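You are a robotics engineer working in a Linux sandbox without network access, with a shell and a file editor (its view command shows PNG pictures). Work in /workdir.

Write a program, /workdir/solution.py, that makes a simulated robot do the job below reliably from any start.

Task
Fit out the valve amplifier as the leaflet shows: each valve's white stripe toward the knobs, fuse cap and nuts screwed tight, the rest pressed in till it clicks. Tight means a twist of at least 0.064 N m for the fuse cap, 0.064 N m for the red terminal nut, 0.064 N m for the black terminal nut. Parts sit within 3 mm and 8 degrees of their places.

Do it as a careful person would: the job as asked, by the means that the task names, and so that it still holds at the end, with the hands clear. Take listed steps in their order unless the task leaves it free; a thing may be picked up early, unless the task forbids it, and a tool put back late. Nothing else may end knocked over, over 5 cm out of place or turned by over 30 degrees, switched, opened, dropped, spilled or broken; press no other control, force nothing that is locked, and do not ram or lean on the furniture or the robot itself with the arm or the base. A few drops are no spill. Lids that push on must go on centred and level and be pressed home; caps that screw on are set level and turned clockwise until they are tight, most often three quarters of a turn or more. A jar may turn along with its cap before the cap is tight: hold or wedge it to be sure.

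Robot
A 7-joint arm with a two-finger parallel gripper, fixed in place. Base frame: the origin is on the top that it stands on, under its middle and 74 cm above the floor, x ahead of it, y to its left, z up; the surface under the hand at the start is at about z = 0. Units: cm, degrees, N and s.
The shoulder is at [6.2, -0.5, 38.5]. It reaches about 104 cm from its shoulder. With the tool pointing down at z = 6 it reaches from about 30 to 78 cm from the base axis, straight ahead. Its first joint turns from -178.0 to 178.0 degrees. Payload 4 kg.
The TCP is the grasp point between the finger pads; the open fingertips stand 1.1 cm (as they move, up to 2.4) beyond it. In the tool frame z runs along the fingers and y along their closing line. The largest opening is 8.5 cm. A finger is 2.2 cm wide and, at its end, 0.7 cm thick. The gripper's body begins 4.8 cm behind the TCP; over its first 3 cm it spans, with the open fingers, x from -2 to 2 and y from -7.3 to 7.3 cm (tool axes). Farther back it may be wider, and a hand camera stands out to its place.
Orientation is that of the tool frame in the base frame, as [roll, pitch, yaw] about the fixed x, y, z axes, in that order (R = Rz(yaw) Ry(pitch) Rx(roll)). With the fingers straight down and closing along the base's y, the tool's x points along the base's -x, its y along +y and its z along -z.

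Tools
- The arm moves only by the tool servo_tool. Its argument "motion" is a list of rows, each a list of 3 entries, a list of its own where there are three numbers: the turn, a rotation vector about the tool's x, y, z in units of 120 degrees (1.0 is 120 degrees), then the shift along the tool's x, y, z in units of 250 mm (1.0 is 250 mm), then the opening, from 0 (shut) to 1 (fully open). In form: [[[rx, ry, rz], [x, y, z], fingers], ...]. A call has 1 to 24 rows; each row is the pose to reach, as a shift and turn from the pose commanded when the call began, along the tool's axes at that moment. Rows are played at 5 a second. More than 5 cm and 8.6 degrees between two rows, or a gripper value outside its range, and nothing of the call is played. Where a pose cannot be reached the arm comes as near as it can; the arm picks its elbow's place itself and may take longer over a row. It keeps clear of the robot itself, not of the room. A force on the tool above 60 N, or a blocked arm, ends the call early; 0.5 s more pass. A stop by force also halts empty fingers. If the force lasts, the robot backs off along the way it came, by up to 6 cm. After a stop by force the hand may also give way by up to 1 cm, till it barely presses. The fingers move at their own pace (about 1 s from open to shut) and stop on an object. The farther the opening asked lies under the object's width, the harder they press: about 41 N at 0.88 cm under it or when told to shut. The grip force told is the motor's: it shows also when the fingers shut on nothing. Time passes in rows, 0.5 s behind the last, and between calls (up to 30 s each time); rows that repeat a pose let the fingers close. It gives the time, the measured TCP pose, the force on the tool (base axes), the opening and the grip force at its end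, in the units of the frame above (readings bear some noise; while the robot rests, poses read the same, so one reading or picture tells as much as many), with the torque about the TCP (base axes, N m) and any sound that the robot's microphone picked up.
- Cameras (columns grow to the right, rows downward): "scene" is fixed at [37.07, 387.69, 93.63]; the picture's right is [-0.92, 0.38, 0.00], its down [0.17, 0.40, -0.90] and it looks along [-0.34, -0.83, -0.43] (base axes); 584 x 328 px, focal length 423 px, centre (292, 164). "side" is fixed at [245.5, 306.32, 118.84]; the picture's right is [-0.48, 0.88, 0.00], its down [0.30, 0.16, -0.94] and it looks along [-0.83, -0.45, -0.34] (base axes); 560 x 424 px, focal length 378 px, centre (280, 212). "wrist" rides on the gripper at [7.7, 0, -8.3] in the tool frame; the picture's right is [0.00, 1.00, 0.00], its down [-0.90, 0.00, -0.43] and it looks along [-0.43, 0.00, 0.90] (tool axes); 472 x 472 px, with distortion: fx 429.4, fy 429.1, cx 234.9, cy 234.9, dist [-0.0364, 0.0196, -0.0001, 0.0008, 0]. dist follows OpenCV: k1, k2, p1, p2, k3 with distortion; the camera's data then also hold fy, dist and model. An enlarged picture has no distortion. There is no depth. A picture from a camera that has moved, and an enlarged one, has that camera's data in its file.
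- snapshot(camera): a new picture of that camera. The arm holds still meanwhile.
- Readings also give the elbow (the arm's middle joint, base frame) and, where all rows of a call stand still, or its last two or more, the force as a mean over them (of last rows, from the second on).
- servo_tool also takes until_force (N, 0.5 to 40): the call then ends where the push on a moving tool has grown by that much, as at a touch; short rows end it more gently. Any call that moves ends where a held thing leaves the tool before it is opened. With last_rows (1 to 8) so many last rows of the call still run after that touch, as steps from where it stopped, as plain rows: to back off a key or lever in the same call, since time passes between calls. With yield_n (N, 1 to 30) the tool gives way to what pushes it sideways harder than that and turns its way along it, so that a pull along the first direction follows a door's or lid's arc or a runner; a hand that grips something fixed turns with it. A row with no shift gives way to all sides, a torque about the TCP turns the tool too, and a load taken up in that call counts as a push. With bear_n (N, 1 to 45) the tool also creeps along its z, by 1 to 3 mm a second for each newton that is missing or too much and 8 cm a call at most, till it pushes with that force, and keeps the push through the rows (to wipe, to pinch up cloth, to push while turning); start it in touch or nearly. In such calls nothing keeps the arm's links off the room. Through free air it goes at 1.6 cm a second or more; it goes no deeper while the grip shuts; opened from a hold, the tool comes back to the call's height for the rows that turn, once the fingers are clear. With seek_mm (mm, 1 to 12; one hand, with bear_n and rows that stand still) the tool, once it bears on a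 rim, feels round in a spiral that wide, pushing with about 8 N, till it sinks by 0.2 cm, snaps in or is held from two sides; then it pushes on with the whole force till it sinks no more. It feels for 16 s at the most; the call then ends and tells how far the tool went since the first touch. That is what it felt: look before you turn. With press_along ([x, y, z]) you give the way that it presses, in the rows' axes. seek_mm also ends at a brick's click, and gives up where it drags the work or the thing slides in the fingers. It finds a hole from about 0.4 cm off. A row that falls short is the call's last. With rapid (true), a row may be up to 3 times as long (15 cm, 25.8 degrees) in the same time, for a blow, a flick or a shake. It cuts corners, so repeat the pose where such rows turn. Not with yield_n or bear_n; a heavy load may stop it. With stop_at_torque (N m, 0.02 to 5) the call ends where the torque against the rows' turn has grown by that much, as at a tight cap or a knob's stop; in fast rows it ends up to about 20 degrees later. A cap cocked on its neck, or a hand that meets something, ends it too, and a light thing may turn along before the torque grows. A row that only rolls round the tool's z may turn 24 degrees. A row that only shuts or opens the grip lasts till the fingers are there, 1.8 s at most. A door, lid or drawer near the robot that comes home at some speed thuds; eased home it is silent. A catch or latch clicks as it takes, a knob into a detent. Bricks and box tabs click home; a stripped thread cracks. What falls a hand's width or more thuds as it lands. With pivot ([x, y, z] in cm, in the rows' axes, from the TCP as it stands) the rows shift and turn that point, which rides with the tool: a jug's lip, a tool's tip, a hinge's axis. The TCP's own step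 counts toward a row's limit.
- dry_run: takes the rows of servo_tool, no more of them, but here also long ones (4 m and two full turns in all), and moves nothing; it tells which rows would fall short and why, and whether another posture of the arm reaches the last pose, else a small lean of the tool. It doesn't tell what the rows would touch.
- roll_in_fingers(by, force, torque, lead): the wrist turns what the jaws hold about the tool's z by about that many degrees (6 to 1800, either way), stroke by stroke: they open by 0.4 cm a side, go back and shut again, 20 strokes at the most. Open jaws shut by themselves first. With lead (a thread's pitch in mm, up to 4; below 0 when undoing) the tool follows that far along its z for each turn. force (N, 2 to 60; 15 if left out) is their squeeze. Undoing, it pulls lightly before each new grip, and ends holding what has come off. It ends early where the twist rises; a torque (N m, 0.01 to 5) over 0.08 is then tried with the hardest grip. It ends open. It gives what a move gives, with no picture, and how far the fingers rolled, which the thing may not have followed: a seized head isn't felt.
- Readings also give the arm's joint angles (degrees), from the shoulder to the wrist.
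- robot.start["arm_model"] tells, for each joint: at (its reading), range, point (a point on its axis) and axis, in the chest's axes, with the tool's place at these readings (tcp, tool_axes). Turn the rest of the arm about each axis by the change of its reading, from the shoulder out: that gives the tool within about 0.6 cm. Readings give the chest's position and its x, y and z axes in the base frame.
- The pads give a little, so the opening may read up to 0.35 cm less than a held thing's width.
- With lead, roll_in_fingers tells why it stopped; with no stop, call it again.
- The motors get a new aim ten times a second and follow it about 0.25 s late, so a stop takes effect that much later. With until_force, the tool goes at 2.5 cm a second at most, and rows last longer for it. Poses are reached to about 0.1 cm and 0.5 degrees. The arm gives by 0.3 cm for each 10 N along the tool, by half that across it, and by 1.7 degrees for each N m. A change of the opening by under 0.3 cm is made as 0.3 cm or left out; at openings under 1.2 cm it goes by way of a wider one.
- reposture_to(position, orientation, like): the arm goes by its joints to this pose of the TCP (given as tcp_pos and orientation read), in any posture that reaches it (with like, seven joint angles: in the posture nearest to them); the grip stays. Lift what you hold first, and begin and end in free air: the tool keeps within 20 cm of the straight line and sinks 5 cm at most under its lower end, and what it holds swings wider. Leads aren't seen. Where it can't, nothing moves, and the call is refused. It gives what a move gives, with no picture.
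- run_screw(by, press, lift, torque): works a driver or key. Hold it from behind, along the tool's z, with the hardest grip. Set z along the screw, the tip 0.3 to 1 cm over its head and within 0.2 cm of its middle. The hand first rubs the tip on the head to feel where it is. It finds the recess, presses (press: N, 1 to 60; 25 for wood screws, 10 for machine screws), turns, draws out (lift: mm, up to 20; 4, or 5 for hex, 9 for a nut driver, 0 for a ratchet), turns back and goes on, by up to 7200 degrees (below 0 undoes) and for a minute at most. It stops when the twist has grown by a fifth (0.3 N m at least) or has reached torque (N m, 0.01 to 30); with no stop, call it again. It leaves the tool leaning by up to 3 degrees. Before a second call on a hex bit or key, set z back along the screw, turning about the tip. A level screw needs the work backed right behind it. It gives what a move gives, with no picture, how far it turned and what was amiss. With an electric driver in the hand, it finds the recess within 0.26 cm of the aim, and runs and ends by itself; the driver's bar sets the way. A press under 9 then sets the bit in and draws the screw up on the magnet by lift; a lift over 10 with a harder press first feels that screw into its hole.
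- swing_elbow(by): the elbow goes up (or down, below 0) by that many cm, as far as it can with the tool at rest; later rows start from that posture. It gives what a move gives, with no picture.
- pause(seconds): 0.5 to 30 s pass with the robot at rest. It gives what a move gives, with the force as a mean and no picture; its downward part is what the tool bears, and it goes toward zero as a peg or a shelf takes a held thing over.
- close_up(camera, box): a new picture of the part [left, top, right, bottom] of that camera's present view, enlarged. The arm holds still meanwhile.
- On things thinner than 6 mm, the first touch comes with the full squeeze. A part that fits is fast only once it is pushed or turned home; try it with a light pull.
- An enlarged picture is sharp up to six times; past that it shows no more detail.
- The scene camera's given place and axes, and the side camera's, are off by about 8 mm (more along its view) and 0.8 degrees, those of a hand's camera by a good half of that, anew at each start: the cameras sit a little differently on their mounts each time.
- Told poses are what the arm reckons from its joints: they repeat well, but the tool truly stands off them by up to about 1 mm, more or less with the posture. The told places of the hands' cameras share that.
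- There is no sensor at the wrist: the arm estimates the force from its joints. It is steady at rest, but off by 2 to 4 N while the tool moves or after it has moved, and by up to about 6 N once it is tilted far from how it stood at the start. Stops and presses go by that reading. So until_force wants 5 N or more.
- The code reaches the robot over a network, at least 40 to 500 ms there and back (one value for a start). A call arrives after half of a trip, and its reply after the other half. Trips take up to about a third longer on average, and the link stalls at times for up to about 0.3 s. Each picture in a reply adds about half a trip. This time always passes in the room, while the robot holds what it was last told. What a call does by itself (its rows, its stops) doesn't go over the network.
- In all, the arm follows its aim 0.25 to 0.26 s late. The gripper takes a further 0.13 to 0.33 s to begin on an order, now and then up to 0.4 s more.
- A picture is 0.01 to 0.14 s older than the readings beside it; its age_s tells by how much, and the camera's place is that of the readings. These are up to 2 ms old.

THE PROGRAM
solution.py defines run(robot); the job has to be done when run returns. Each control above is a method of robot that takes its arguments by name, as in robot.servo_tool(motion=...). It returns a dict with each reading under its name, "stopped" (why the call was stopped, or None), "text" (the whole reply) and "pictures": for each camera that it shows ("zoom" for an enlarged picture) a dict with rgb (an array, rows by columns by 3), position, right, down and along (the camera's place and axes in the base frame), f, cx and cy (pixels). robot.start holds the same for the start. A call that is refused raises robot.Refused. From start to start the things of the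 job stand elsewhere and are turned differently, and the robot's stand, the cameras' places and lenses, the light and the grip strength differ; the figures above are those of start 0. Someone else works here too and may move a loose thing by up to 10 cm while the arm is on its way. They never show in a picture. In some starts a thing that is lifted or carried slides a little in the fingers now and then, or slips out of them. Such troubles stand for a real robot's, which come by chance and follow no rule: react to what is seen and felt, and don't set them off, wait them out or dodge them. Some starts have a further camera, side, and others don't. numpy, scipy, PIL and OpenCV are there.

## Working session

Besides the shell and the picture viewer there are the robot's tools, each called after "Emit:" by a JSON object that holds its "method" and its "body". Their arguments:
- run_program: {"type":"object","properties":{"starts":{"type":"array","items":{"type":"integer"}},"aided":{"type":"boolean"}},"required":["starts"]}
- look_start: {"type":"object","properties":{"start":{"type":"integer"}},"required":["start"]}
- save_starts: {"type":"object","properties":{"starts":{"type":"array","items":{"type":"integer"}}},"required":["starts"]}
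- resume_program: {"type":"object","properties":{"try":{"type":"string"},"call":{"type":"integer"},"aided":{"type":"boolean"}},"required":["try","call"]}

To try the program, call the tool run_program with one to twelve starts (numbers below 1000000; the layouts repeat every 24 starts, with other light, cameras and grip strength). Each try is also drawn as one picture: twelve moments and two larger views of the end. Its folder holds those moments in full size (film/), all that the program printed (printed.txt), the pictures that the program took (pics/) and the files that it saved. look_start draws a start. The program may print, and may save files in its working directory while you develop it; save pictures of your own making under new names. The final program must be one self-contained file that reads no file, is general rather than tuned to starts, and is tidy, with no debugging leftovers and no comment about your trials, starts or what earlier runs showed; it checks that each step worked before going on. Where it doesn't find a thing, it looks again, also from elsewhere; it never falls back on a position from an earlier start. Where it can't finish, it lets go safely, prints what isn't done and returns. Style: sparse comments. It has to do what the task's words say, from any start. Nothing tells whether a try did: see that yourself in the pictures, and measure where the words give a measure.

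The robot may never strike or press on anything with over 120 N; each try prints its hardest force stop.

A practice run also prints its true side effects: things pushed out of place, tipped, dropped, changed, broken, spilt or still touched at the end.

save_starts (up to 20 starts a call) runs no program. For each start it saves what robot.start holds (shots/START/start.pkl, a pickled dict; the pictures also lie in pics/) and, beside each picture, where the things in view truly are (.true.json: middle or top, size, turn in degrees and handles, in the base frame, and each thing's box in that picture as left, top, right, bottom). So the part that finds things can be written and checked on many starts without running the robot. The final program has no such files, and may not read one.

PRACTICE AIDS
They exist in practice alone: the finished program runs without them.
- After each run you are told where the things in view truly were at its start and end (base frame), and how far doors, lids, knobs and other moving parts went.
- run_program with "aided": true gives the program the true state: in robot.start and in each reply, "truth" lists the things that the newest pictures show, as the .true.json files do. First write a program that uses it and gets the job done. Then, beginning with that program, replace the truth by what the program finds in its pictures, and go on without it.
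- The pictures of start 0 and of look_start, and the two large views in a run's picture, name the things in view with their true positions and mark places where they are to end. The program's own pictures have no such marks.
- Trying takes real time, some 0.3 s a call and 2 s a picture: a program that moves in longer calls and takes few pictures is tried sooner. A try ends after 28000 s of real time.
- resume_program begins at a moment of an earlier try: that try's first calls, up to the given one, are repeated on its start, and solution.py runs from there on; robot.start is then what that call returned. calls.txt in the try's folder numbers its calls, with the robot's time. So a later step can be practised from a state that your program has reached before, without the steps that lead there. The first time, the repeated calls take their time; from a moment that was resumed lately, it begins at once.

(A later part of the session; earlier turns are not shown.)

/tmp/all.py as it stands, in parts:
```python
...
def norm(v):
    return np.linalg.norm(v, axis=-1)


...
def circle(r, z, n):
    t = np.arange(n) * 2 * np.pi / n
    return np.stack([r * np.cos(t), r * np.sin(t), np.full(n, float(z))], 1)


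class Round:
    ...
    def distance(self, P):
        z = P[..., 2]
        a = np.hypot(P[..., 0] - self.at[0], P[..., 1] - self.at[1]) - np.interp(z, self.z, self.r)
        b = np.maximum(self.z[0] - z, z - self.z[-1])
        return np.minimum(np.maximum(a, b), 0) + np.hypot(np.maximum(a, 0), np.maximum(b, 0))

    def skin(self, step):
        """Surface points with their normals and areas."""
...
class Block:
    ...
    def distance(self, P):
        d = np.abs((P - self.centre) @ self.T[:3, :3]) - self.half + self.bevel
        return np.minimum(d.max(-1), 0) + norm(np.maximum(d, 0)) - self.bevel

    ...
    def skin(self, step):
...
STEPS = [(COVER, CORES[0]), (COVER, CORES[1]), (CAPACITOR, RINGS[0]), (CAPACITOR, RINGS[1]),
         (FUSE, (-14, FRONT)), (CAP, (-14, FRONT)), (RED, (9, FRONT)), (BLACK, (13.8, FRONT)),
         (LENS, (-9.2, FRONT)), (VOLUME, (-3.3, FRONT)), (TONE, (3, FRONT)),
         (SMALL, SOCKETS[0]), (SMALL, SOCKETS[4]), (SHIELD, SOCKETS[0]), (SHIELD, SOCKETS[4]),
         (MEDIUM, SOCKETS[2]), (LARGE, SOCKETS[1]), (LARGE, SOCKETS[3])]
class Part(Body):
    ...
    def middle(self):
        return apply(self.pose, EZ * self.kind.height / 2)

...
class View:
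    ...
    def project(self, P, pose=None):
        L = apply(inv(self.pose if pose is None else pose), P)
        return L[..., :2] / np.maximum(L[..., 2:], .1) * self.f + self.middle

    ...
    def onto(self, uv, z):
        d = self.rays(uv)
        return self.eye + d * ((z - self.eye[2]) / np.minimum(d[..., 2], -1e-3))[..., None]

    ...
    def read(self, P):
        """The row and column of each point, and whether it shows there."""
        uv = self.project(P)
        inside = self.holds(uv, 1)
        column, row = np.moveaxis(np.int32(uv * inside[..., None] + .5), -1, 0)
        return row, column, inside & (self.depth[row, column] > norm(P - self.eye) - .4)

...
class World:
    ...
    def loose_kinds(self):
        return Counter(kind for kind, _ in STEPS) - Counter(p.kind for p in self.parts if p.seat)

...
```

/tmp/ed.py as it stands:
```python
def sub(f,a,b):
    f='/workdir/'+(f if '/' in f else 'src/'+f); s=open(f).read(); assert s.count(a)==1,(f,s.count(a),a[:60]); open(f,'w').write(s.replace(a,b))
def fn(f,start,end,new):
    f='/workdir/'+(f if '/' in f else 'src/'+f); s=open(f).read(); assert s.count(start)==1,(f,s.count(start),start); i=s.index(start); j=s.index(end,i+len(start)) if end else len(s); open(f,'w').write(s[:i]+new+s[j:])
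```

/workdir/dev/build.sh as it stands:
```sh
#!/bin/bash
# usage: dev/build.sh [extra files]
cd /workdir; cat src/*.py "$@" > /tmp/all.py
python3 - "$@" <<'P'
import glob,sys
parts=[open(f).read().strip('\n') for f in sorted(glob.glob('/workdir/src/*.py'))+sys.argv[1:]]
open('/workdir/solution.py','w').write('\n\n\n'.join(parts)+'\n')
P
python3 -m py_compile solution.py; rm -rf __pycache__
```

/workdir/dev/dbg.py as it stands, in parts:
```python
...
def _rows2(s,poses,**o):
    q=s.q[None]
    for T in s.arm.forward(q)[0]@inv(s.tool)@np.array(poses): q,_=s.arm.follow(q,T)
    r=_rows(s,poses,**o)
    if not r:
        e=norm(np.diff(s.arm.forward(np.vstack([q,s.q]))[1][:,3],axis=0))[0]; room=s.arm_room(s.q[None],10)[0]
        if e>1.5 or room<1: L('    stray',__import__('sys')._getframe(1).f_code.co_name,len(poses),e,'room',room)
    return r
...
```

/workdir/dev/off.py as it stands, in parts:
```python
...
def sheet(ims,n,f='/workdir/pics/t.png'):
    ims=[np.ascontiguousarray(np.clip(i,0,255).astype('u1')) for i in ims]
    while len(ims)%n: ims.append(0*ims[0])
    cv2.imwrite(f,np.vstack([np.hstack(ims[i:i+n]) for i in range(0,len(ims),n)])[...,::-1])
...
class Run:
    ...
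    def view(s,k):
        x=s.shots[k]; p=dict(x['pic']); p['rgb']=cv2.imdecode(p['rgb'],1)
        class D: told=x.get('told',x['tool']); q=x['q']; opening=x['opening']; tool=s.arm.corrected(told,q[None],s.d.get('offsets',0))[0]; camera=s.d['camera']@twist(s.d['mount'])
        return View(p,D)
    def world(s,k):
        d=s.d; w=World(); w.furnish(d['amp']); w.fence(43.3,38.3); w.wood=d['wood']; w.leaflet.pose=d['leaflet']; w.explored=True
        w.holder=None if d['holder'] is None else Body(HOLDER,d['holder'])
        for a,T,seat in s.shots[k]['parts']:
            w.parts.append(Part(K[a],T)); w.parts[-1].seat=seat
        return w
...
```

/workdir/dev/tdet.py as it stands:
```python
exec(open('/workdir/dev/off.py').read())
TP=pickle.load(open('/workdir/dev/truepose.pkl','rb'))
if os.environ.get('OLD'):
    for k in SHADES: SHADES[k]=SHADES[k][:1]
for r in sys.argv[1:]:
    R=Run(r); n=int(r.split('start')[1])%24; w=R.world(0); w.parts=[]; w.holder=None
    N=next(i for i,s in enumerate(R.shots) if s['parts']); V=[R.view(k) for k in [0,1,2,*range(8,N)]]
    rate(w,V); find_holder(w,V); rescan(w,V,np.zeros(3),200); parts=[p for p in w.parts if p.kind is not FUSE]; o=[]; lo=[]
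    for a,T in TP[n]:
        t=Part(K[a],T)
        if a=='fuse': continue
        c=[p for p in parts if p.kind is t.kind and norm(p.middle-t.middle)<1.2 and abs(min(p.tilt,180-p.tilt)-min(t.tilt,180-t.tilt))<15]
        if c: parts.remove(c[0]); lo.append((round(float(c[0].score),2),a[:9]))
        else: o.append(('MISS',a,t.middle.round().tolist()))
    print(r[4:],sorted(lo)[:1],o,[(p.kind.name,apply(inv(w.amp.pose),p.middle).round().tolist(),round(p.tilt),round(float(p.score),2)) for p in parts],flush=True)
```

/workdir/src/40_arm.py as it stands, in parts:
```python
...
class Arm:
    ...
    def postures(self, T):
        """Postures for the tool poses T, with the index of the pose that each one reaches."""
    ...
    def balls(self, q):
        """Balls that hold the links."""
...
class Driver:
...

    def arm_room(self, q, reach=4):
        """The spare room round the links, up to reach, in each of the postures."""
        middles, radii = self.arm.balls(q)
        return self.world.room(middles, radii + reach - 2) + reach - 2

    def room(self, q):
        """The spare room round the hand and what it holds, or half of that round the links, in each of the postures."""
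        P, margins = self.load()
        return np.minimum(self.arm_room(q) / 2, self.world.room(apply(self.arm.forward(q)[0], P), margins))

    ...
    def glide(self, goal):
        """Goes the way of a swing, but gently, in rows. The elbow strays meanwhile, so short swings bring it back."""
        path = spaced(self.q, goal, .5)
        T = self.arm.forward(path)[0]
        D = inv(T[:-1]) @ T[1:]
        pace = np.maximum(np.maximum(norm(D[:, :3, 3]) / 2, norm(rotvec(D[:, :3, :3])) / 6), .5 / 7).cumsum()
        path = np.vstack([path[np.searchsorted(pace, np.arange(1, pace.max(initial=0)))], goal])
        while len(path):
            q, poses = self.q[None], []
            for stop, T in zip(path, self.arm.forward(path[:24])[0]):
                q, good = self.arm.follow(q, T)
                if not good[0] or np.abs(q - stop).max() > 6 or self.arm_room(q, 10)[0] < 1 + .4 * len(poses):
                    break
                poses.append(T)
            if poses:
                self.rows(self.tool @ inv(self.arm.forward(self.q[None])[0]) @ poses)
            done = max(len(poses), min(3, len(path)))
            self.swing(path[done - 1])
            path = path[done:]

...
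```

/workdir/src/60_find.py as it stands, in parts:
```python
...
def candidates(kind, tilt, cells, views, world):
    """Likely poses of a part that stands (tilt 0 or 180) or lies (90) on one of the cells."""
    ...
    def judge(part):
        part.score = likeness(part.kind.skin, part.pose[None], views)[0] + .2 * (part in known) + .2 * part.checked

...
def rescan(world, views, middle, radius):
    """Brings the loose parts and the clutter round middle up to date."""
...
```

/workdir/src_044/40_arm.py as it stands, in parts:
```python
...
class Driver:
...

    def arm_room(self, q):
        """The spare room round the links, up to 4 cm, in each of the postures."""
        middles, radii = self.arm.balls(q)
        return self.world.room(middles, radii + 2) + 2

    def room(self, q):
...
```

```bash
cd /workdir; export OMP_NUM_THREADS=1 OPENBLAS_NUM_THREADS=1; python3 - <<'P'
exec(open('/workdir/dev/ed.py').read())
sub('40_arm.py','''                if not good[0] or np.abs(q - stop).max() > 6 or self.arm_room(q, 10)[0] < 1 + .4 * len(poses):
                    break''','''                middles, radii = self.arm.balls(q)
                if not good[0] or np.abs(q - stop).max() > 6 or (self.world.walls.distance(middles, 20) - radii).min() < 1 + len(poses) / 2:
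                    break''')
sub('40_arm.py','''    def arm_room(self, q, reach=4):
        """The spare room round the links, up to reach, in each of the postures."""
        middles, radii = self.arm.balls(q)
        return self.world.room(middles, radii + reach - 2) + reach - 2
''','''    def arm_room(self, q):
        """The spare room round the links, up to 4 cm, in each of the postures."""
        middles, radii = self.arm.balls(q)
        return self.world.room(middles, radii + 2) + 2
''')
sub('dev/dbg.py','s.arm_room(s.q[None],10)[0]','s.arm_room(s.q[None])[0]')
P
python3 - <<'P'
exec(open('/workdir/dev/off.py').read())
ims=[]
for n,name in ((168,'small knob'),(171,'large knob'),(174,'large knob')):
    r=Run('044_start%d'%n); had=None
    for k,x in enumerate(r.shots[:130]):
        now=[T[:3,3].round() for a,T,s in x['parts'] if a==name]
        if len(now)!=len(had or []):
            print(n,k,now,[(a[:8],T[:3,3].round()) for a,T,s in x['parts'] if had and norm(T[:3,3]-had[0])<5],[t['centre'] for j in (k-1,k-2) for t in r.shots[j]['truth'] if t['name']==name])
            if had and not now:
                for j in (k-2,k-1):
                    v=r.view(j); im=cv2.resize(v.rgb,(300,300)).copy(); cv2.circle(im,tuple(np.int32(v.project(had[0])*300/v.rgb.shape[0])),25,(255,255,0),1); ims.append(im)
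        had=now
sheet(ims,4)
P
```

```text
168 26 [array([ 27., -29.,   0.])] [] [[27.4, -29.0, 0.9]]
168 39 [] [('small va', array([ 27., -31.,   0.]))] [[27.4, -29.0, 0.9]]
171 26 [array([  8., -37.,   0.])] [] [[7.8, -36.9, 0.9], [7.8, -36.9, 0.9]]
171 85 [] [('small va', array([ 10., -38.,   0.]))] [[7.8, -36.9, 0.9], [7.8, -36.9, 0.9]]
171 124 [array([  8., -37.,   0.])] [] [[7.8, -36.9, 0.9], [7.8, -36.9, 0.9]]
171 127 [] [] [[7.8, -36.9, 0.9], [7.8, -36.9, 0.9]]
174 26 [array([  3., -24.,   0.])] [] [[3.4, -23.4, 0.9]]
174 58 [] [('small va', array([  3., -25.,   0.]))] [[3.4, -23.4, 0.9], [3.4, -23.4, 0.9]]
174 125 [array([  3., -23.,   0.])] [] [[3.4, -23.4, 0.9]]
174 128 [] [] [[3.4, -23.4, 0.9], [3.4, -23.4, 0.9]]
```

View /workdir/pics/t.png

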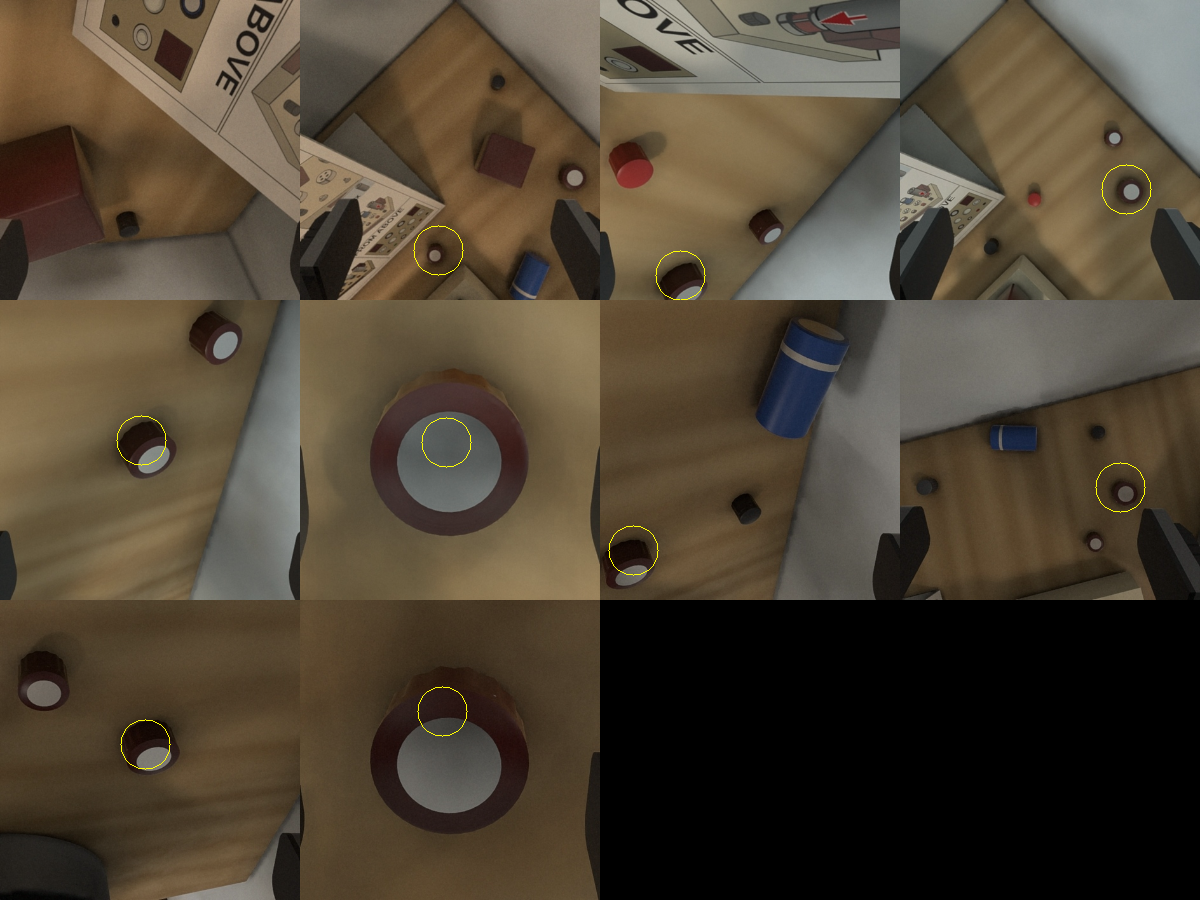

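```bash
cd /workdir; export OMP_NUM_THREADS=1 OPENBLAS_NUM_THREADS=1; python3 - <<'P'
exec(open('/workdir/dev/ed.py').read())
fn('60_find.py','''    parts = []
    for tall in (True, False):''','''            parts.append(best)''','''    def lacking(part):
        return sum(p.kind is part.kind for p in world.parts + parts) < sum(kind is part.kind for kind, _ in STEPS)

    parts, found = [], []
    for tall in (True, False):
        found += [part for kind in world.loose_kinds() if (kind.height > 4) == tall
                  for tilt, cells in places(kind) for part in candidates(kind, tilt, cells, views, world)]
        found += [p for p in known if (p.kind.height > 4) == tall]
        for p in found:
            judge(p)
        while likely := [p for p in found if p.score > .3 and (lacking(p) or not tall)]:
            best = max(likely, key=lambda p: p.score * p.kind.skin.area ** .25 * (1 if lacking(p) else .6))
''')
P
sed -n '/^def detect/,/^def find_fix/p' src/60_find.py
python3 - <<'P'
exec(open('/workdir/dev/off.py').read())
for n,k in ((168,38),(171,84),(174,57)):
    r=Run('044_start%d'%n); w=r.world(k); v=r.view(k); b=list(w.parts); rescan(w,[v],v.onto(v.middle,0),16); print([(p.kind.name[:8],p.middle.round().tolist(),round(float(p.score),2)) for p in w.parts if p not in b],[(p.kind.name[:8],p.middle.round().tolist()) for p in b if p not in w.parts])
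P
(python3 dev/tdet.py 044_start16{8,9} 044_start17{0,1,2} > /tmp/a.txt &  python3 dev/tdet.py 044_start17{3,4,5,6,7} > /tmp/b.txt; wait); cat /tmp/a.txt /tmp/b.txt | sed 's/np.float64//g'
```

```text
def detect(views, floor, seen, world, known):
    """The parts on the points of floor that are seen. The one that explains the most goes first and hides its pixels from the rest."""
    def judge(part):
        part.score = likeness(part.kind.skin, part.pose[None], views)[0] + .2 * (part in known) + .2 * part.checked

    def places(kind):
        usual = () if kind is FUSE else (0, 90) if kind.round and kind.height > 4 else (0,)
        where = seen & (world.bench if kind in world.tumbled else world.open_bench)
        bench, bare = (np.where((where & free)[..., None], world.cells, -1000) for free in (True, world.bare))
        if kind not in world.tumbled:
            return product(usual, [bench])
        tops = np.where(seen[..., None] & (floor[..., 2:] > 0), floor, -1000)
        tilts = (90,) if kind is FUSE else (0, 90) if kind.keyed else (0, 90, 180) if kind.round else (0,)
        return [(tilt, cells) for tilt in tilts for cells in (bench if tilt in usual else bare, tops)]

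    def lacking(part):
        return sum(p.kind is part.kind for p in world.parts + parts) < sum(kind is part.kind for kind, _ in STEPS)

    parts, found = [], []
    for tall in (True, False):
        found += [part for kind in world.loose_kinds() if (kind.height > 4) == tall
                  for tilt, cells in places(kind) for part in candidates(kind, tilt, cells, views, world)]
        found += [p for p in known if (p.kind.height > 4) == tall]
        for p in found:
            judge(p)
        while likely := [p for p in found if p.score > .3 and (lacking(p) or not tall)]:
            best = max(likely, key=lambda p: p.score * p.kind.skin.area ** .25 * (1 if lacking(p) else .6))
            parts.append(best)
            explain(views, best)
            found = [p for p in found if p is not best and best.distance(apply(p.pose, p.kind.hull)).min() > -.5]
            for p in found:
                if norm(p.middle - best.middle) < 20:
                    judge(p)
    return parts


def find_fixtures(world, views):
[] []
[] []
[] []
start168 [(0.66, 'black ter')] [('MISS', 'fuse cap', [3.0, -25.0, 1.0])] [('black terminal nut', [30.0, -6.0, 1.0], 0, 0.83)]
start169 [(0.73, 'black ter')] [] []
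start170 [(0.43, 'large val')] [] []
start171 [(0.62, 'red termi')] [] []
start172 [(0.72, 'small val')] [] []
start173 [(0.44, 'large val')] [] []
start174 [(0.73, 'large val')] [] []
start175 [(0.8, 'black ter')] [('MISS', 'fuse cap', [29.0, -51.0, 1.0])] [('black terminal nut', [30.0, 26.0, 1.0], 0, 0.8)]
start176 [(0.71, 'small kno')] [] []
start177 [(0.62, 'small val')] [('MISS', 'fuse cap', [-1.0, -26.0, 1.0])] [('black terminal nut', [34.0, -13.0, 1.0], 0, 0.84)]
```

```bash
cd /workdir; for r in 037 038 039 040 044; do for d in runs/${r}_*; do echo -n "${d#runs/*start}:$(grep -c 'slipped out' $d/log.txt)/$(grep -c 'SLID' $d/log.txt) "; done; echo; done; dev/build.sh dev/dbg.py; rm -rf src_045; cp -r src src_045
```

```text
0:/ 
39:0/0 
100:1/0 101:2/7 102:0/0 103:1/3 106:0/0 109:1/2 111:0/2 97:0/1 98:1/5 99:2/3 
120:0/2 128:2/0 129:0/1 131:2/0 132:1/0 134:0/0 136:2/1 137:0/3 138:3/2 139:2/3 
168:0/0 169:0/2 170:0/2 171:0/0 172:0/0 173:0/4 174:0/4 175:0/0 176:0/1 177:0/4 
grep: runs/037_start0/log.txt: No such file or directory
grep: runs/037_start0/log.txt: No such file or directory
```

Emit:
{"method": "run_program", "body": {"starts": [20,21,22,23,4811,30517,77202,190343,512008,864129]}}

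```text
start 20: the program ran to its end; ended at 4465 s after 2284 calls; force stops 0; side effects: none; picture: runs/045_start20/film.png
truly, at the start (base frame, cm): fuse middle [33.3, 39.0, 1.6], turned -90.0 degrees; transformer cover middle [55.1, -15.4, 2.9], turned -63.0 degrees; lamp lens middle [44.3, 27.6, 0.8], turned -147.0 degrees; valve shield middle [21.9, 49.8, 4.9], turned -94.0 degrees; valve shield middle [8.0, 35.4, 2.1], turned -51.0 degrees; medium valve middle [9.9, 50.8, 1.8], turned 69.0 degrees; large valve middle [50.3, 46.1, 2.0], turned -9.0 degrees; large valve middle [52.8, 60.8, 2.0], turned -28.0 degrees; valve holder middle [36.9, 45.8, 0.8], turned -90.0 degrees; leaflet middle [58.4, 14.0, 13.3], turned -90.0 degrees; amplifier chassis middle [31.0, 14.0, 5.3], turned -90.0 degrees; thumb wheel middle [44.0, 58.5, 0.4], turned -90.0 degrees
truly, at the end (base frame, cm): transformer cover middle [37.2, 26.5, 8.5], turned -90.0 degrees; transformer cover middle [37.2, 1.5, 8.5], turned -90.0 degrees; capacitor middle [37.2, 10.0, 8.7], turned -135.0 degrees; capacitor middle [37.2, 18.0, 8.7], turned -73.0 degrees; fuse cap middle [24.2, 28.0, 8.3], turned 73.0 degrees; red terminal nut middle [24.2, 5.0, 7.1], turned -71.0 degrees; black terminal nut middle [24.2, 0.2, 7.1], turned 47.0 degrees; lamp lens middle [24.2, 23.2, 6.7], turned -145.0 degrees; large knob middle [24.2, 17.3, 6.7], turned 2.0 degrees; small knob middle [24.2, 11.0, 6.7], turned -69.0 degrees; small valve middle [30.6, 27.2, 10.1], turned -90.0 degrees; small valve middle [30.6, 0.8, 10.1], turned -90.0 degrees; valve shield middle [30.6, 0.8, 10.5], turned -165.0 degrees; valve shield middle [30.6, 27.2, 10.5], turned -46.0 degrees; medium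 valve middle [30.6, 14.0, 10.9], turned -90.0 degrees; large valve middle [30.6, 20.6, 11.8], turned -91.0 degrees
Not done: large valve

start 21: the program ran to its end; ended at 3384 s after 1712 calls; force stops 0; side effects: none; picture: runs/045_start21/film.png
truly, at the start (base frame, cm): transformer cover middle [23.2, -36.1, 2.9], turned 79.0 degrees; transformer cover middle [21.3, -50.4, 2.9], turned 6.0 degrees; fuse cap middle [31.8, -48.9, 1.2], turned -71.0 degrees; small knob middle [36.9, -26.7, 0.9], turned -30.0 degrees; valve shield middle [46.0, 22.0, 2.1], turned -23.0 degrees; valve shield middle [24.0, 15.7, 2.1], turned -132.0 degrees; large valve middle [36.7, 32.5, 2.0], turned -64.0 degrees; large valve middle [70.8, 8.0, 2.0], turned -130.0 degrees; leaflet middle [51.5, -30.9, 13.3], turned -135.0 degrees; amplifier chassis middle [31.8, -12.0, 5.3], turned -135.0 degrees
truly, at the end (base frame, cm): transformer cover middle [45.0, -7.6, 8.5], turned -135.0 degrees; transformer cover middle [27.3, -25.2, 8.5], turned -135.0 degrees; capacitor middle [39.0, -13.6, 8.7], turned -165.0 degrees; capacitor middle [33.4, -19.2, 8.7], turned -78.0 degrees; fuse cap middle [36.9, 2.7, 8.3], turned -163.0 degrees; red terminal nut middle [20.6, -13.6, 7.1], turned 29.0 degrees; black terminal nut middle [17.2, -17.0, 7.1], turned -73.0 degrees; lamp lens middle [33.5, -0.7, 6.7], turned -63.0 degrees; large knob middle [29.3, -4.9, 6.7], turned -135.0 degrees; small knob middle [24.9, -9.3, 6.7], turned -15.0 degrees; small valve middle [22.2, -21.1, 10.1], turned -135.0 degrees; small valve middle [40.9, -2.4, 10.1], turned -135.0 degrees; valve shield middle [40.9, -2.4, 10.5], turned -31.0 degrees; valve shield middle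 [22.2, -21.1, 10.5], turned -90.0 degrees; medium valve middle [31.5, -11.7, 10.9], turned -135.0 degrees; large valve middle [36.2, -7.1, 11.8], turned -135.0 degrees

start 22: the program ran to its end; ended at 3419 s after 1673 calls; force stops 0; side effects: none; picture: runs/045_start22/film.png
truly, at the start (base frame, cm): fuse middle [50.6, 2.0, 1.6], turned -135.0 degrees; transformer cover middle [15.0, -44.8, 2.9], turned -141.0 degrees; small valve middle [75.8, -11.8, 1.4], turned 41.0 degrees; valve shield middle [53.2, 17.0, 2.1], turned -131.0 degrees; valve shield middle [29.1, 17.8, 2.1], turned 12.0 degrees; large valve middle [39.5, 30.8, 2.0], turned 175.0 degrees; large valve middle [65.6, -6.5, 2.0], turned -78.0 degrees; leaflet middle [48.2, -30.7, 13.3], turned -135.0 degrees; amplifier chassis middle [31.8, -12.0, 5.3], turned -135.0 degrees; valve holder middle [58.0, 4.2, 0.8], turned -135.0 degrees
truly, at the end (base frame, cm): transformer cover middle [27.4, -25.2, 8.5], turned -135.0 degrees; transformer cover middle [45.0, -7.6, 8.5], turned -135.0 degrees; capacitor middle [39.0, -13.6, 8.7], turned 39.0 degrees; capacitor middle [33.4, -19.2, 8.7], turned 30.0 degrees; fuse cap middle [36.9, 2.7, 8.3], turned -69.0 degrees; red terminal nut middle [20.6, -13.6, 7.1], turned -80.0 degrees; black terminal nut middle [17.2, -17.0, 7.1], turned -60.0 degrees; lamp lens middle [33.5, -0.7, 6.7], turned 34.0 degrees; large knob middle [29.3, -4.9, 6.7], turned -135.0 degrees; small knob middle [24.9, -9.3, 6.7], turned -18.0 degrees; small valve middle [40.9, -2.4, 10.1], turned -135.0 degrees; small valve middle [22.2, -21.1, 10.1], turned -135.0 degrees; valve shield middle [40.9, -2.4, 10.5], turned 121.0 degrees; valve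 shield middle [22.2, -21.1, 10.5], turned 164.0 degrees; medium valve middle [31.5, -11.7, 10.9], turned -135.0 degrees; large valve middle [36.2, -7.1, 11.8], turned -135.0 degrees

start 23: the program ran to its end; ended at 3634 s after 1785 calls; force stops 0; side effects: none; picture: runs/045_start23/film.png
truly, at the start (base frame, cm): transformer cover middle [22.2, -38.4, 2.9], turned -125.0 degrees; transformer cover middle [16.2, -44.9, 2.9], turned -149.0 degrees; capacitor middle [9.3, -36.9, 1.8], turned -97.0 degrees; lamp lens middle [49.6, -12.8, 0.8], turned -157.0 degrees; small valve middle [27.3, 15.3, 1.4], turned -111.0 degrees; small valve middle [47.8, 21.4, 1.4], turned 170.0 degrees; valve shield middle [46.6, 8.9, 2.1], turned 43.0 degrees; valve shield middle [39.3, 27.0, 2.1], turned -115.0 degrees; medium valve middle [70.7, 15.9, 1.8], turned 33.0 degrees; large valve middle [75.6, 6.1, 2.2], turned 104.0 degrees; large valve middle [67.3, 4.6, 6.3], turned -49.0 degrees; leaflet middle [51.2, -31.4, 13.3], turned -135.0 degrees; amplifier chassis middle [31.8, -12.0, 5.3], turned -135.0 degrees; valve holder middle [59.6, 3.2, 0.8], turned -140.0 degrees
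truly, at the end (base frame, cm): transformer cover middle [45.0, -7.6, 8.5], turned 45.0 degrees; transformer cover middle [27.3, -25.2, 8.5], turned 45.0 degrees; capacitor middle [39.0, -13.6, 8.7], turned -46.0 degrees; capacitor middle [33.4, -19.2, 8.7], turned -60.0 degrees; fuse cap middle [36.9, 2.7, 8.3], turned -81.0 degrees; red terminal nut middle [20.6, -13.5, 7.1], turned 128.0 degrees; black terminal nut middle [17.2, -16.9, 7.1], turned 121.0 degrees; lamp lens middle [33.5, -0.7, 6.7], turned -21.0 degrees; large knob middle [29.3, -4.9, 6.7], turned -89.0 degrees; small knob middle [24.9, -9.3, 6.7], turned -91.0 degrees; small valve middle [22.2, -21.0, 10.1], turned -135.0 degrees; small valve middle [40.9, -2.4, 10.1], turned -135.0 degrees; valve shield middle [40.9, -2.4, 10.5], turned 75.0 degrees; valve shield middle [22.2, -21.0, 10.5], turned -58.0 degrees; medium valve middle [31.5, -11.7, 10.9], turned -135.0 degrees; large valve middle [26.8, -16.4, 11.8], turned -135.0 degrees

start 4811: the program ran to its end; ended at 3444 s after 1764 calls; force stops 0; side effects: none; picture: runs/045_start4811/film.png
truly, at the start (base frame, cm): transformer cover middle [53.6, -17.4, 2.9], turned -130.0 degrees; capacitor middle [42.0, -16.7, 1.8], turned 169.0 degrees; red terminal nut middle [47.3, -6.9, 0.9], turned 46.0 degrees; black terminal nut middle [44.5, 10.4, 0.9], turned -74.0 degrees; small knob middle [44.8, 3.2, 0.9], turned 135.0 degrees; valve shield middle [48.0, 45.5, 2.1], turned -98.0 degrees; valve shield middle [21.8, 43.7, 2.1], turned 82.0 degrees; medium valve middle [9.1, 45.5, 1.8], turned 119.0 degrees; large valve middle [44.2, 60.8, 2.1], turned -101.0 degrees; large valve middle [17.0, 60.3,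 2.0], turned -146.0 degrees; leaflet middle [58.4, 19.0, 13.3], turned -90.0 degrees; amplifier chassis middle [31.0, 19.0, 5.3], turned -90.0 degrees
truly, at the end (base frame, cm): transformer cover middle [37.2, 31.5, 8.5], turned 90.0 degrees; transformer cover middle [37.2, 6.5, 8.5], turned -90.0 degrees; capacitor middle [37.2, 15.0, 8.7], turned 68.0 degrees; capacitor middle [37.2, 23.0, 8.7], turned 62.0 degrees; fuse cap middle [24.2, 33.0, 8.3], turned -133.0 degrees; red terminal nut middle [24.2, 10.0, 7.1], turned 64.0 degrees; black terminal nut middle [24.2, 5.2, 7.1], turned 35.0 degrees; lamp lens middle [24.2, 28.2, 6.7], turned -132.0 degrees; large knob middle [24.2, 22.3, 6.7], turned 152.0 degrees; small knob middle [24.2, 16.0, 6.7], turned 150.0 degrees; small valve middle [30.6, 32.2, 10.1], turned -90.0 degrees; small valve middle [30.6, 5.8, 10.1], turned -90.0 degrees; valve shield middle [30.6, 5.8, 10.5], turned -92.0 degrees; valve shield middle [30.6, 32.2, 10.5], turned -75.0 degrees; medium valve middle [30.6, 19.0, 10.9], turned -90.0 degrees; large valve middle [30.6, 12.4, 11.8], turned -90.0 degrees

start 30517: the program ran to its end; ended at 1568 s after 792 calls; force stops 0; side effects: none; picture: runs/045_start30517/film.png
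truly, at the start (base frame, cm): fuse middle [34.4, 42.2, 1.6], turned -90.0 degrees; transformer cover middle [35.4, -14.9, 2.9], turned 71.0 degrees; capacitor middle [46.9, -17.3, 1.8], turned 130.0 degrees; capacitor middle [41.2, -3.3, 1.8], turned -154.0 degrees; lamp lens middle [28.0, 41.1, 0.8], turned 131.0 degrees; small valve middle [40.4, 59.9, 1.4], turned -92.0 degrees; small valve middle [52.7, 62.6, 1.4], turned -86.0 degrees; valve shield middle [11.7, 32.1, 2.1], turned -165.0 degrees; valve shield middle [6.9, 53.1, 2.1], turned -167.0 degrees; medium valve middle [24.3, 49.1, 1.8], turned 43.0 degrees; large valve middle [50.5, 43.8, 2.0], turned 96.0 degrees; large valve middle [51.2, 51.4, 2.0], turned 101.0 degrees; orange knob middle [25.0, 63.4, 0.8], turned -90.0 degrees; switch tip middle [31.0, 63.4, 0.9], turned -90.0 degrees; valve holder middle [38.0, 49.0, 0.8], turned -90.0 degrees; black knob middle [25.0, 69.2, 0.8], turned -90.0 degrees
truly, at the end (base frame, cm): transformer cover middle [37.2, 6.5, 8.5], turned -90.0 degrees; transformer cover middle [37.2, 31.5, 8.5], turned 90.0 degrees; capacitor middle [37.2, 15.0, 8.7], turned 68.0 degrees; capacitor middle [37.2, 23.0, 8.7], turned 98.0 degrees; fuse cap middle [24.2, 33.0, 8.3], turned -124.0 degrees; red terminal nut middle [24.2, 10.0, 7.1], turned 16.0 degrees; lamp lens middle [28.0, 41.1, 0.8], turned 131.0 degrees; large knob middle [19.4, -5.8, 0.9], turned 123.0 degrees; small knob middle [45.0, 17.4, 0.9], turned 56.0 degrees; small valve middle [40.4, 59.9, 1.4], turned -92.0 degrees; small valve middle [52.7, 62.6, 1.4], turned -86.0 degrees; valve shield middle [11.7, 32.1, 2.1], turned -165.0 degrees; valve shield middle [6.9, 53.1, 2.1], turned -167.0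 degrees; medium valve middle [24.3, 49.1, 1.8], turned 43.0 degrees; large valve middle [50.5, 43.8, 2.0], turned 96.0 degrees; large valve middle [51.2, 51.4, 2.0], turned 101.0 degrees
Not done: black terminal nut, lamp lens, large knob, small knob, small valve, small valve, valve shield, valve shield, medium valve, large valve, large valve

start 77202: the program ran to its end; ended at 3310 s after 1776 calls; force stops 0; side effects: none; picture: runs/045_start77202/film.png
truly, at the start (base frame, cm): fuse middle [35.8, 39.5, 1.6], turned -94.0 degrees; transformer cover middle [36.6, -9.7, 2.9], turned -103.0 degrees; transformer cover middle [40.6, -23.6, 2.9], turned 40.0 degrees; lamp lens middle [20.3, 62.4, 0.8], turned 76.0 degrees; small valve middle [15.8, 37.9, 1.4], turned -161.0 degrees; small valve middle [30.0, 47.1, 1.4], turned -7.0 degrees; valve shield middle [14.7, 56.0, 2.1], turned -82.0 degrees; valve shield middle [10.2, 25.7, 2.1], turned 42.0 degrees; medium valve middle [24.7, 44.1, 1.8], turned -1.0 degrees; large valve middle [48.6, 53.7, 2.0], turned -3.0 degrees; large valve middle [52.1, 43.5, 2.0], turned -49.0 degrees; orange knob middle [25.0, 58.4, 0.8], turned -90.0 degrees; switch tip middle [31.0, 58.4, 0.9], turned -90.0 degrees; black knob middle [25.0, 64.2, 0.8], turned -90.0 degrees; black knob middle [19.5, 67.0, 0.8], turned -90.0 degrees; cap nut middle [31.0, 64.2, 0.8], turned -90.0 degrees
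truly, at the end (base frame, cm): transformer cover middle [37.2, 1.5, 8.5], turned -90.0 degrees; transformer cover middle [37.2, 26.5, 8.5], turned 90.0 degrees; capacitor middle [37.2, 18.0, 8.7], turned 105.0 degrees; capacitor middle [37.2, 10.0, 8.7], turned -17.0 degrees; fuse cap middle [24.2, 28.0, 8.3], turned 102.0 degrees; red terminal nut middle [24.2, 5.0, 7.1], turned 43.0 degrees; black terminal nut middle [24.2, 0.2, 7.1], turned -130.0 degrees; lamp lens middle [24.2, 23.2, 6.7], turned 107.0 degrees; large knob middle [24.2, 17.3, 6.7], turned -32.0 degrees; small knob middle [24.2, 11.0, 6.7], turned -128.0 degrees; small valve middle [30.6, 27.2, 10.1], turned -90.0 degrees; small valve middle [30.6, 0.8, 10.1], turned -90.0 degrees; valve shield middle [30.6, 27.2, 10.5], turned -15.0 degrees; valve shield middle [30.6, 0.8, 10.5], turned 101.0 degrees; medium valve middle [30.6, 14.0, 10.9], turned -90.0 degrees; large valve middle [30.6, 20.6, 11.8], turned -90.0 degrees

start 190343: the program ran to its end; ended at 3903 s after 1954 calls; force stops 0; side effects: none; picture: runs/045_start190343/film.png
truly, at the start (base frame, cm): fuse middle [52.0, 1.6, 1.6], turned -140.0 degrees; small valve middle [47.8, 21.4, 1.4], turned 170.0 degrees; valve shield middle [46.6, 8.9, 2.1], turned 43.0 degrees; valve shield middle [39.3, 27.0, 2.1], turned -115.0 degrees; medium valve middle [70.7, 15.9, 1.8], turned 33.0 degrees; large valve middle [75.6, 6.1, 2.2], turned 104.0 degrees; large valve middle [67.3, 4.6, 6.3], turned -49.0 degrees; valve holder middle [59.6, 3.2, 0.8], turned -140.0 degrees; switch tip middle [63.2, 19.4, 0.9], turned -135.0 degrees; orange knob middle [59.0, 23.6, 0.8], turned -135.0 degrees; thumb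 wheel middle [68.2, 14.5, 0.4], turned -135.0 degrees; cap nut middle [67.3, 23.5, 0.8], turned -135.0 degrees; black knob middle [63.1, 27.7, 0.8], turned -135.0 degrees; thumb wheel middle [72.6, 10.1, 0.4], turned -135.0 degrees; tailpiece middle [74.4, 16.4, 0.6], turned -136.0 degrees; black knob middle [61.2, 33.6, 0.8], turned -135.0 degrees
truly, at the end (base frame, cm): transformer cover middle [45.0, -7.6, 8.5], turned -135.0 degrees; transformer cover middle [27.3, -25.2, 8.5], turned -135.0 degrees; capacitor middle [33.4, -19.2, 8.7], turned -16.0 degrees; capacitor middle [39.0, -13.6, 8.7], turned -17.0 degrees; fuse cap middle [36.9, 2.7, 8.3], turned 137.0 degrees; red terminal nut middle [20.6, -13.5, 7.1], turned 128.0 degrees; black terminal nut middle [17.2, -16.9, 7.1], turned 93.0 degrees; lamp lens middle [33.5, -0.7, 6.7], turned -37.0 degrees; large knob middle [29.3, -4.9, 6.7], turned -90.0 degrees; small knob middle [24.9, -9.3, 6.7], turned -61.0 degrees; small valve middle [22.2, -21.0, 10.1], turned -135.0 degrees; small valve middle [40.9, -2.4, 10.1], turned -135.0 degrees; valve shield middle [40.9, -2.4, 10.5], turned 75.0 degrees; valve shield middle [22.2, -21.0, 10.5], turned 45.0 degrees; medium valve middle [31.5, -11.7, 10.9], turned -136.0 degrees; large valve middle [36.2, -7.1, 11.8], turned -136.0 degrees

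start 512008: the program ran to its end; ended at 3686 s after 1916 calls; force stops 0; side effects: none; picture: runs/045_start512008/film.png
truly, at the start (base frame, cm): transformer cover middle [5.3, -24.9, 2.9], turned -12.0 degrees; transformer cover middle [22.3, -48.3, 2.9], turned 44.0 degrees; capacitor middle [2.5, -45.2, 1.8], turned 119.0 degrees; lamp lens middle [44.2, -10.9, 0.8], turned -175.0 degrees; small valve middle [29.7, 24.1, 1.4], turned -39.0 degrees; small valve middle [58.3, 6.8, 4.6], turned 47.0 degrees; valve shield middle [35.9, 32.4, 2.1], turned 78.0 degrees; valve shield middle [46.8, 19.0, 2.1], turned 156.0 degrees; medium valve middle [18.1, 7.5, 1.8], turned -85.0 degrees; large valve middle [69.7, 4.9, 2.0], turned 119.0 degrees; large valve middle [62.3, -5.8, 2.0], turned -108.0 degrees; leaflet middle [44.1, -31.4, 13.3], turned -135.0 degrees; amplifier chassis middle [24.7, -12.0, 5.3], turned -135.0 degrees
truly, at the end (base frame, cm): fuse middle [29.3, -0.8, 5.9], turned -142.0 degrees; transformer cover middle [38.0, -7.6, 8.5], turned 45.0 degrees; transformer cover middle [20.3, -25.3, 8.5], turned -135.0 degrees; capacitor middle [32.0, -13.6, 8.7], turned 60.0 degrees; capacitor middle [26.3, -19.2, 8.7], turned 30.0 degrees; fuse cap middle [29.9, 2.7, 8.3], turned -68.0 degrees; red terminal nut middle [13.6, -13.6, 7.1], turned 160.0 degrees; black terminal nut middle [10.2, -17.0, 7.1], turned -74.0 degrees; lamp lens middle [26.5, -0.7, 6.7], turned -87.0 degrees; large knob middle [22.3, -4.9, 6.7], turned 146.0 degrees; small knob middle [17.8, -9.3, 6.7], turned -161.0 degrees; small valve middle [33.8, -2.4, 10.1], turned -135.0 degrees; small valve middle [15.1, -21.1, 10.1], turned -135.0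 degrees; valve shield middle [15.1, -21.1, 10.5], turned -75.0 degrees; valve shield middle [33.8, -2.4, 10.5], turned 88.0 degrees; medium valve middle [24.5, -11.7, 10.9], turned -136.0 degrees

start 864129: the program ran to its end; ended at 3595 s after 1669 calls; force stops 0; side effects: none; picture: runs/045_start864129/film.png
truly, at the start (base frame, cm): transformer cover middle [10.6, -45.2, 2.9], turned -134.0 degrees; valve shield middle [72.5, -4.5, 2.1], turned 149.0 degrees; valve shield middle [39.4, 12.8, 2.1], turned -64.0 degrees; medium valve middle [70.4, 9.0, 1.8], turned 14.0 degrees; large valve middle [31.1, 24.6, 2.0], turned 49.0 degrees; large valve middle [19.9, 11.2, 2.0], turned -26.0 degrees; leaflet middle [51.2, -31.4, 13.3], turned -135.0 degrees; amplifier chassis middle [31.8, -12.0, 5.3], turned -135.0 degrees
truly, at the end (base frame, cm): transformer cover middle [45.0, -7.6, 8.5], turned 45.0 degrees; transformer cover middle [27.4, -25.2, 8.5], turned 45.0 degrees; capacitor middle [33.4, -19.2, 8.7], turned -10.0 degrees; capacitor middle [39.0, -13.6, 8.7], turned 30.0 degrees; fuse cap middle [36.9, 2.7, 8.3], turned -146.0 degrees; red terminal nut middle [20.6, -13.6, 7.1], turned -31.0 degrees; black terminal nut middle [17.2, -17.0, 7.1], turned -63.0 degrees; lamp lens middle [33.5, -0.7, 6.7], turned -92.0 degrees; large knob middle [29.4, -4.9, 6.7], turned -104.0 degrees; small knob middle [24.9, -9.3, 6.7], turned 2.0 degrees; small valve middle [40.9, -2.4, 10.1], turned -135.0 degrees; small valve middle [22.2, -21.1, 10.1], turned -136.0 degrees; valve shield middle [22.2, -21.1, 10.5], turned -76.0 degrees; valve shield middle [40.9, -2.4, 10.5], turned -87.0 degrees; medium valve middle [31.5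, -11.7, 10.9], turned -135.0 degrees; large valve middle [26.9, -16.4, 11.8], turned -135.0 degrees
```

```bash
cd /workdir; for s in 20 21 22 23 4811 30517 77202 190343 512008 864129; do echo "== $s $(grep -c 'FITTED.*True' runs/045_start$s/log.txt)"; grep -E "TROUBLE|Error|Late|NONE|SURVEY| HP " runs/045_start$s/log.txt | cut -d' ' -f2- | cut -c1-70 | tr '\n' ';' | sed 's/TROUBLE //g; s/ p[0-9]*\]//g' | cut -c1-800; echo; done; cat runs/045_*/log.txt | grep stray | awk '{print $5, $6, $7, $9}' | sort -k3 -n -r | head -8
```

```text
== 20 17
c70 the transformer cover has moved;c76 EXAMINE transformer cover [ 40.07 -10.06   2.88] NONE;c489 the fuse cap isn't tight;c1392 the valve shield doesn't go in;

== 21 18

== 22 18

== 23 18
c442 the fuse cap isn't tight;

== 4811 18
c200 the capacitor has moved;c206 EXAMINE capacitor [ 7.02 33.01  3.04] NONE;c842 the black terminal nut isn't tight;

== 30517 7
c748 the black terminal nut slipped out;c789 SURVEY;c789 no place to look from;c790 no place to look from;c790 no place to look from;c790 no place to look from;c790 no place to look from;c790 no place to look from;c790 no place to look from;c790 no place to look from;c790 no place to look from;c790 no place to look from;c790 no place to look from;

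== 77202 18
c66 the transformer cover has moved;c72 EXAMINE transformer cover [ 40.63 -23.54   2.85] NONE;c437 the fuse cap isn't tight;c1417 the valve shield doesn't go in;

== 190343 18
c114 the transformer cover has moved;c120 EXAMINE transformer cover [ 16.28 -44.85   2.88] NONE;

== 512008 18

== 864129 18

glide 24 26.2 4.0
line 5 23.24 4.0
glide 17 23.01 4.0
line 5 19.97 3.09
glide 17 19.5 4.0
line 5 19.32 0.62
line 10 16.56 4.0
line 6 16.54 1.07
```

```bash
cd /workdir; awk '/STEP fuse \(/{f=1} /STEP fuse cap/{f=0} f' runs/045_start512008/log.txt | cut -c1-220 | head -50
```

```text
[618 c331 p64] STEP fuse (-14, -6.8)
[625 c338 p66]    refit fuse 0.5 share 0.92 [43.58  1.94  1.6 ] 0.0
[625 c338 p66]    refit fuse 0.15 share 0.93 [43.58  1.94  1.6 ] 0.0
[625 c338 p66] EXAMINE fuse [43.56  1.95  1.6 ] score 1 [43.58  1.94  1.6 ] 0.0 False
[627 c338 p66]  plan 2.6 goal [29.83  2.71  5.8 ] 0 hold [0.36 0.   4.78] lean 10/10 open 2.2 2.2
[635 c344 p67]    refit fuse 0.2 share 0.97 [43.54  2.    1.6 ] 0.0
[641 c353 p68]  took w 0.63 0.6
[652 c362 p69]   inhand SLID [  0.74 -16.95   2.07] 0.41 0.24 383 [29.8   2.71 11.3 ] 0.3
[654 c363 p69]  replan 1.72
[662 c369 p70]   inhand SLID [0.02 0.6  0.17] 0.57 0.47 383 [29.89  2.73 11.43] 0.3
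[664 c370 p71]   amp shift [0.01 0.02 0.  ]
[668 c374 p71]   felt in [ 0.01 -0.03  0.09] F [ 0.6 -2.8  7.5] 
[668 c374 p71]   athome fuse False 0.09
[671 c377 p72]    refit fuse 0.2 share 0.98 [29.84  2.73  7.42] 0.0
[671 c378 p73] FITTED fuse True dz 0.0 [29.83  2.71  7.4 ] 0.0
```

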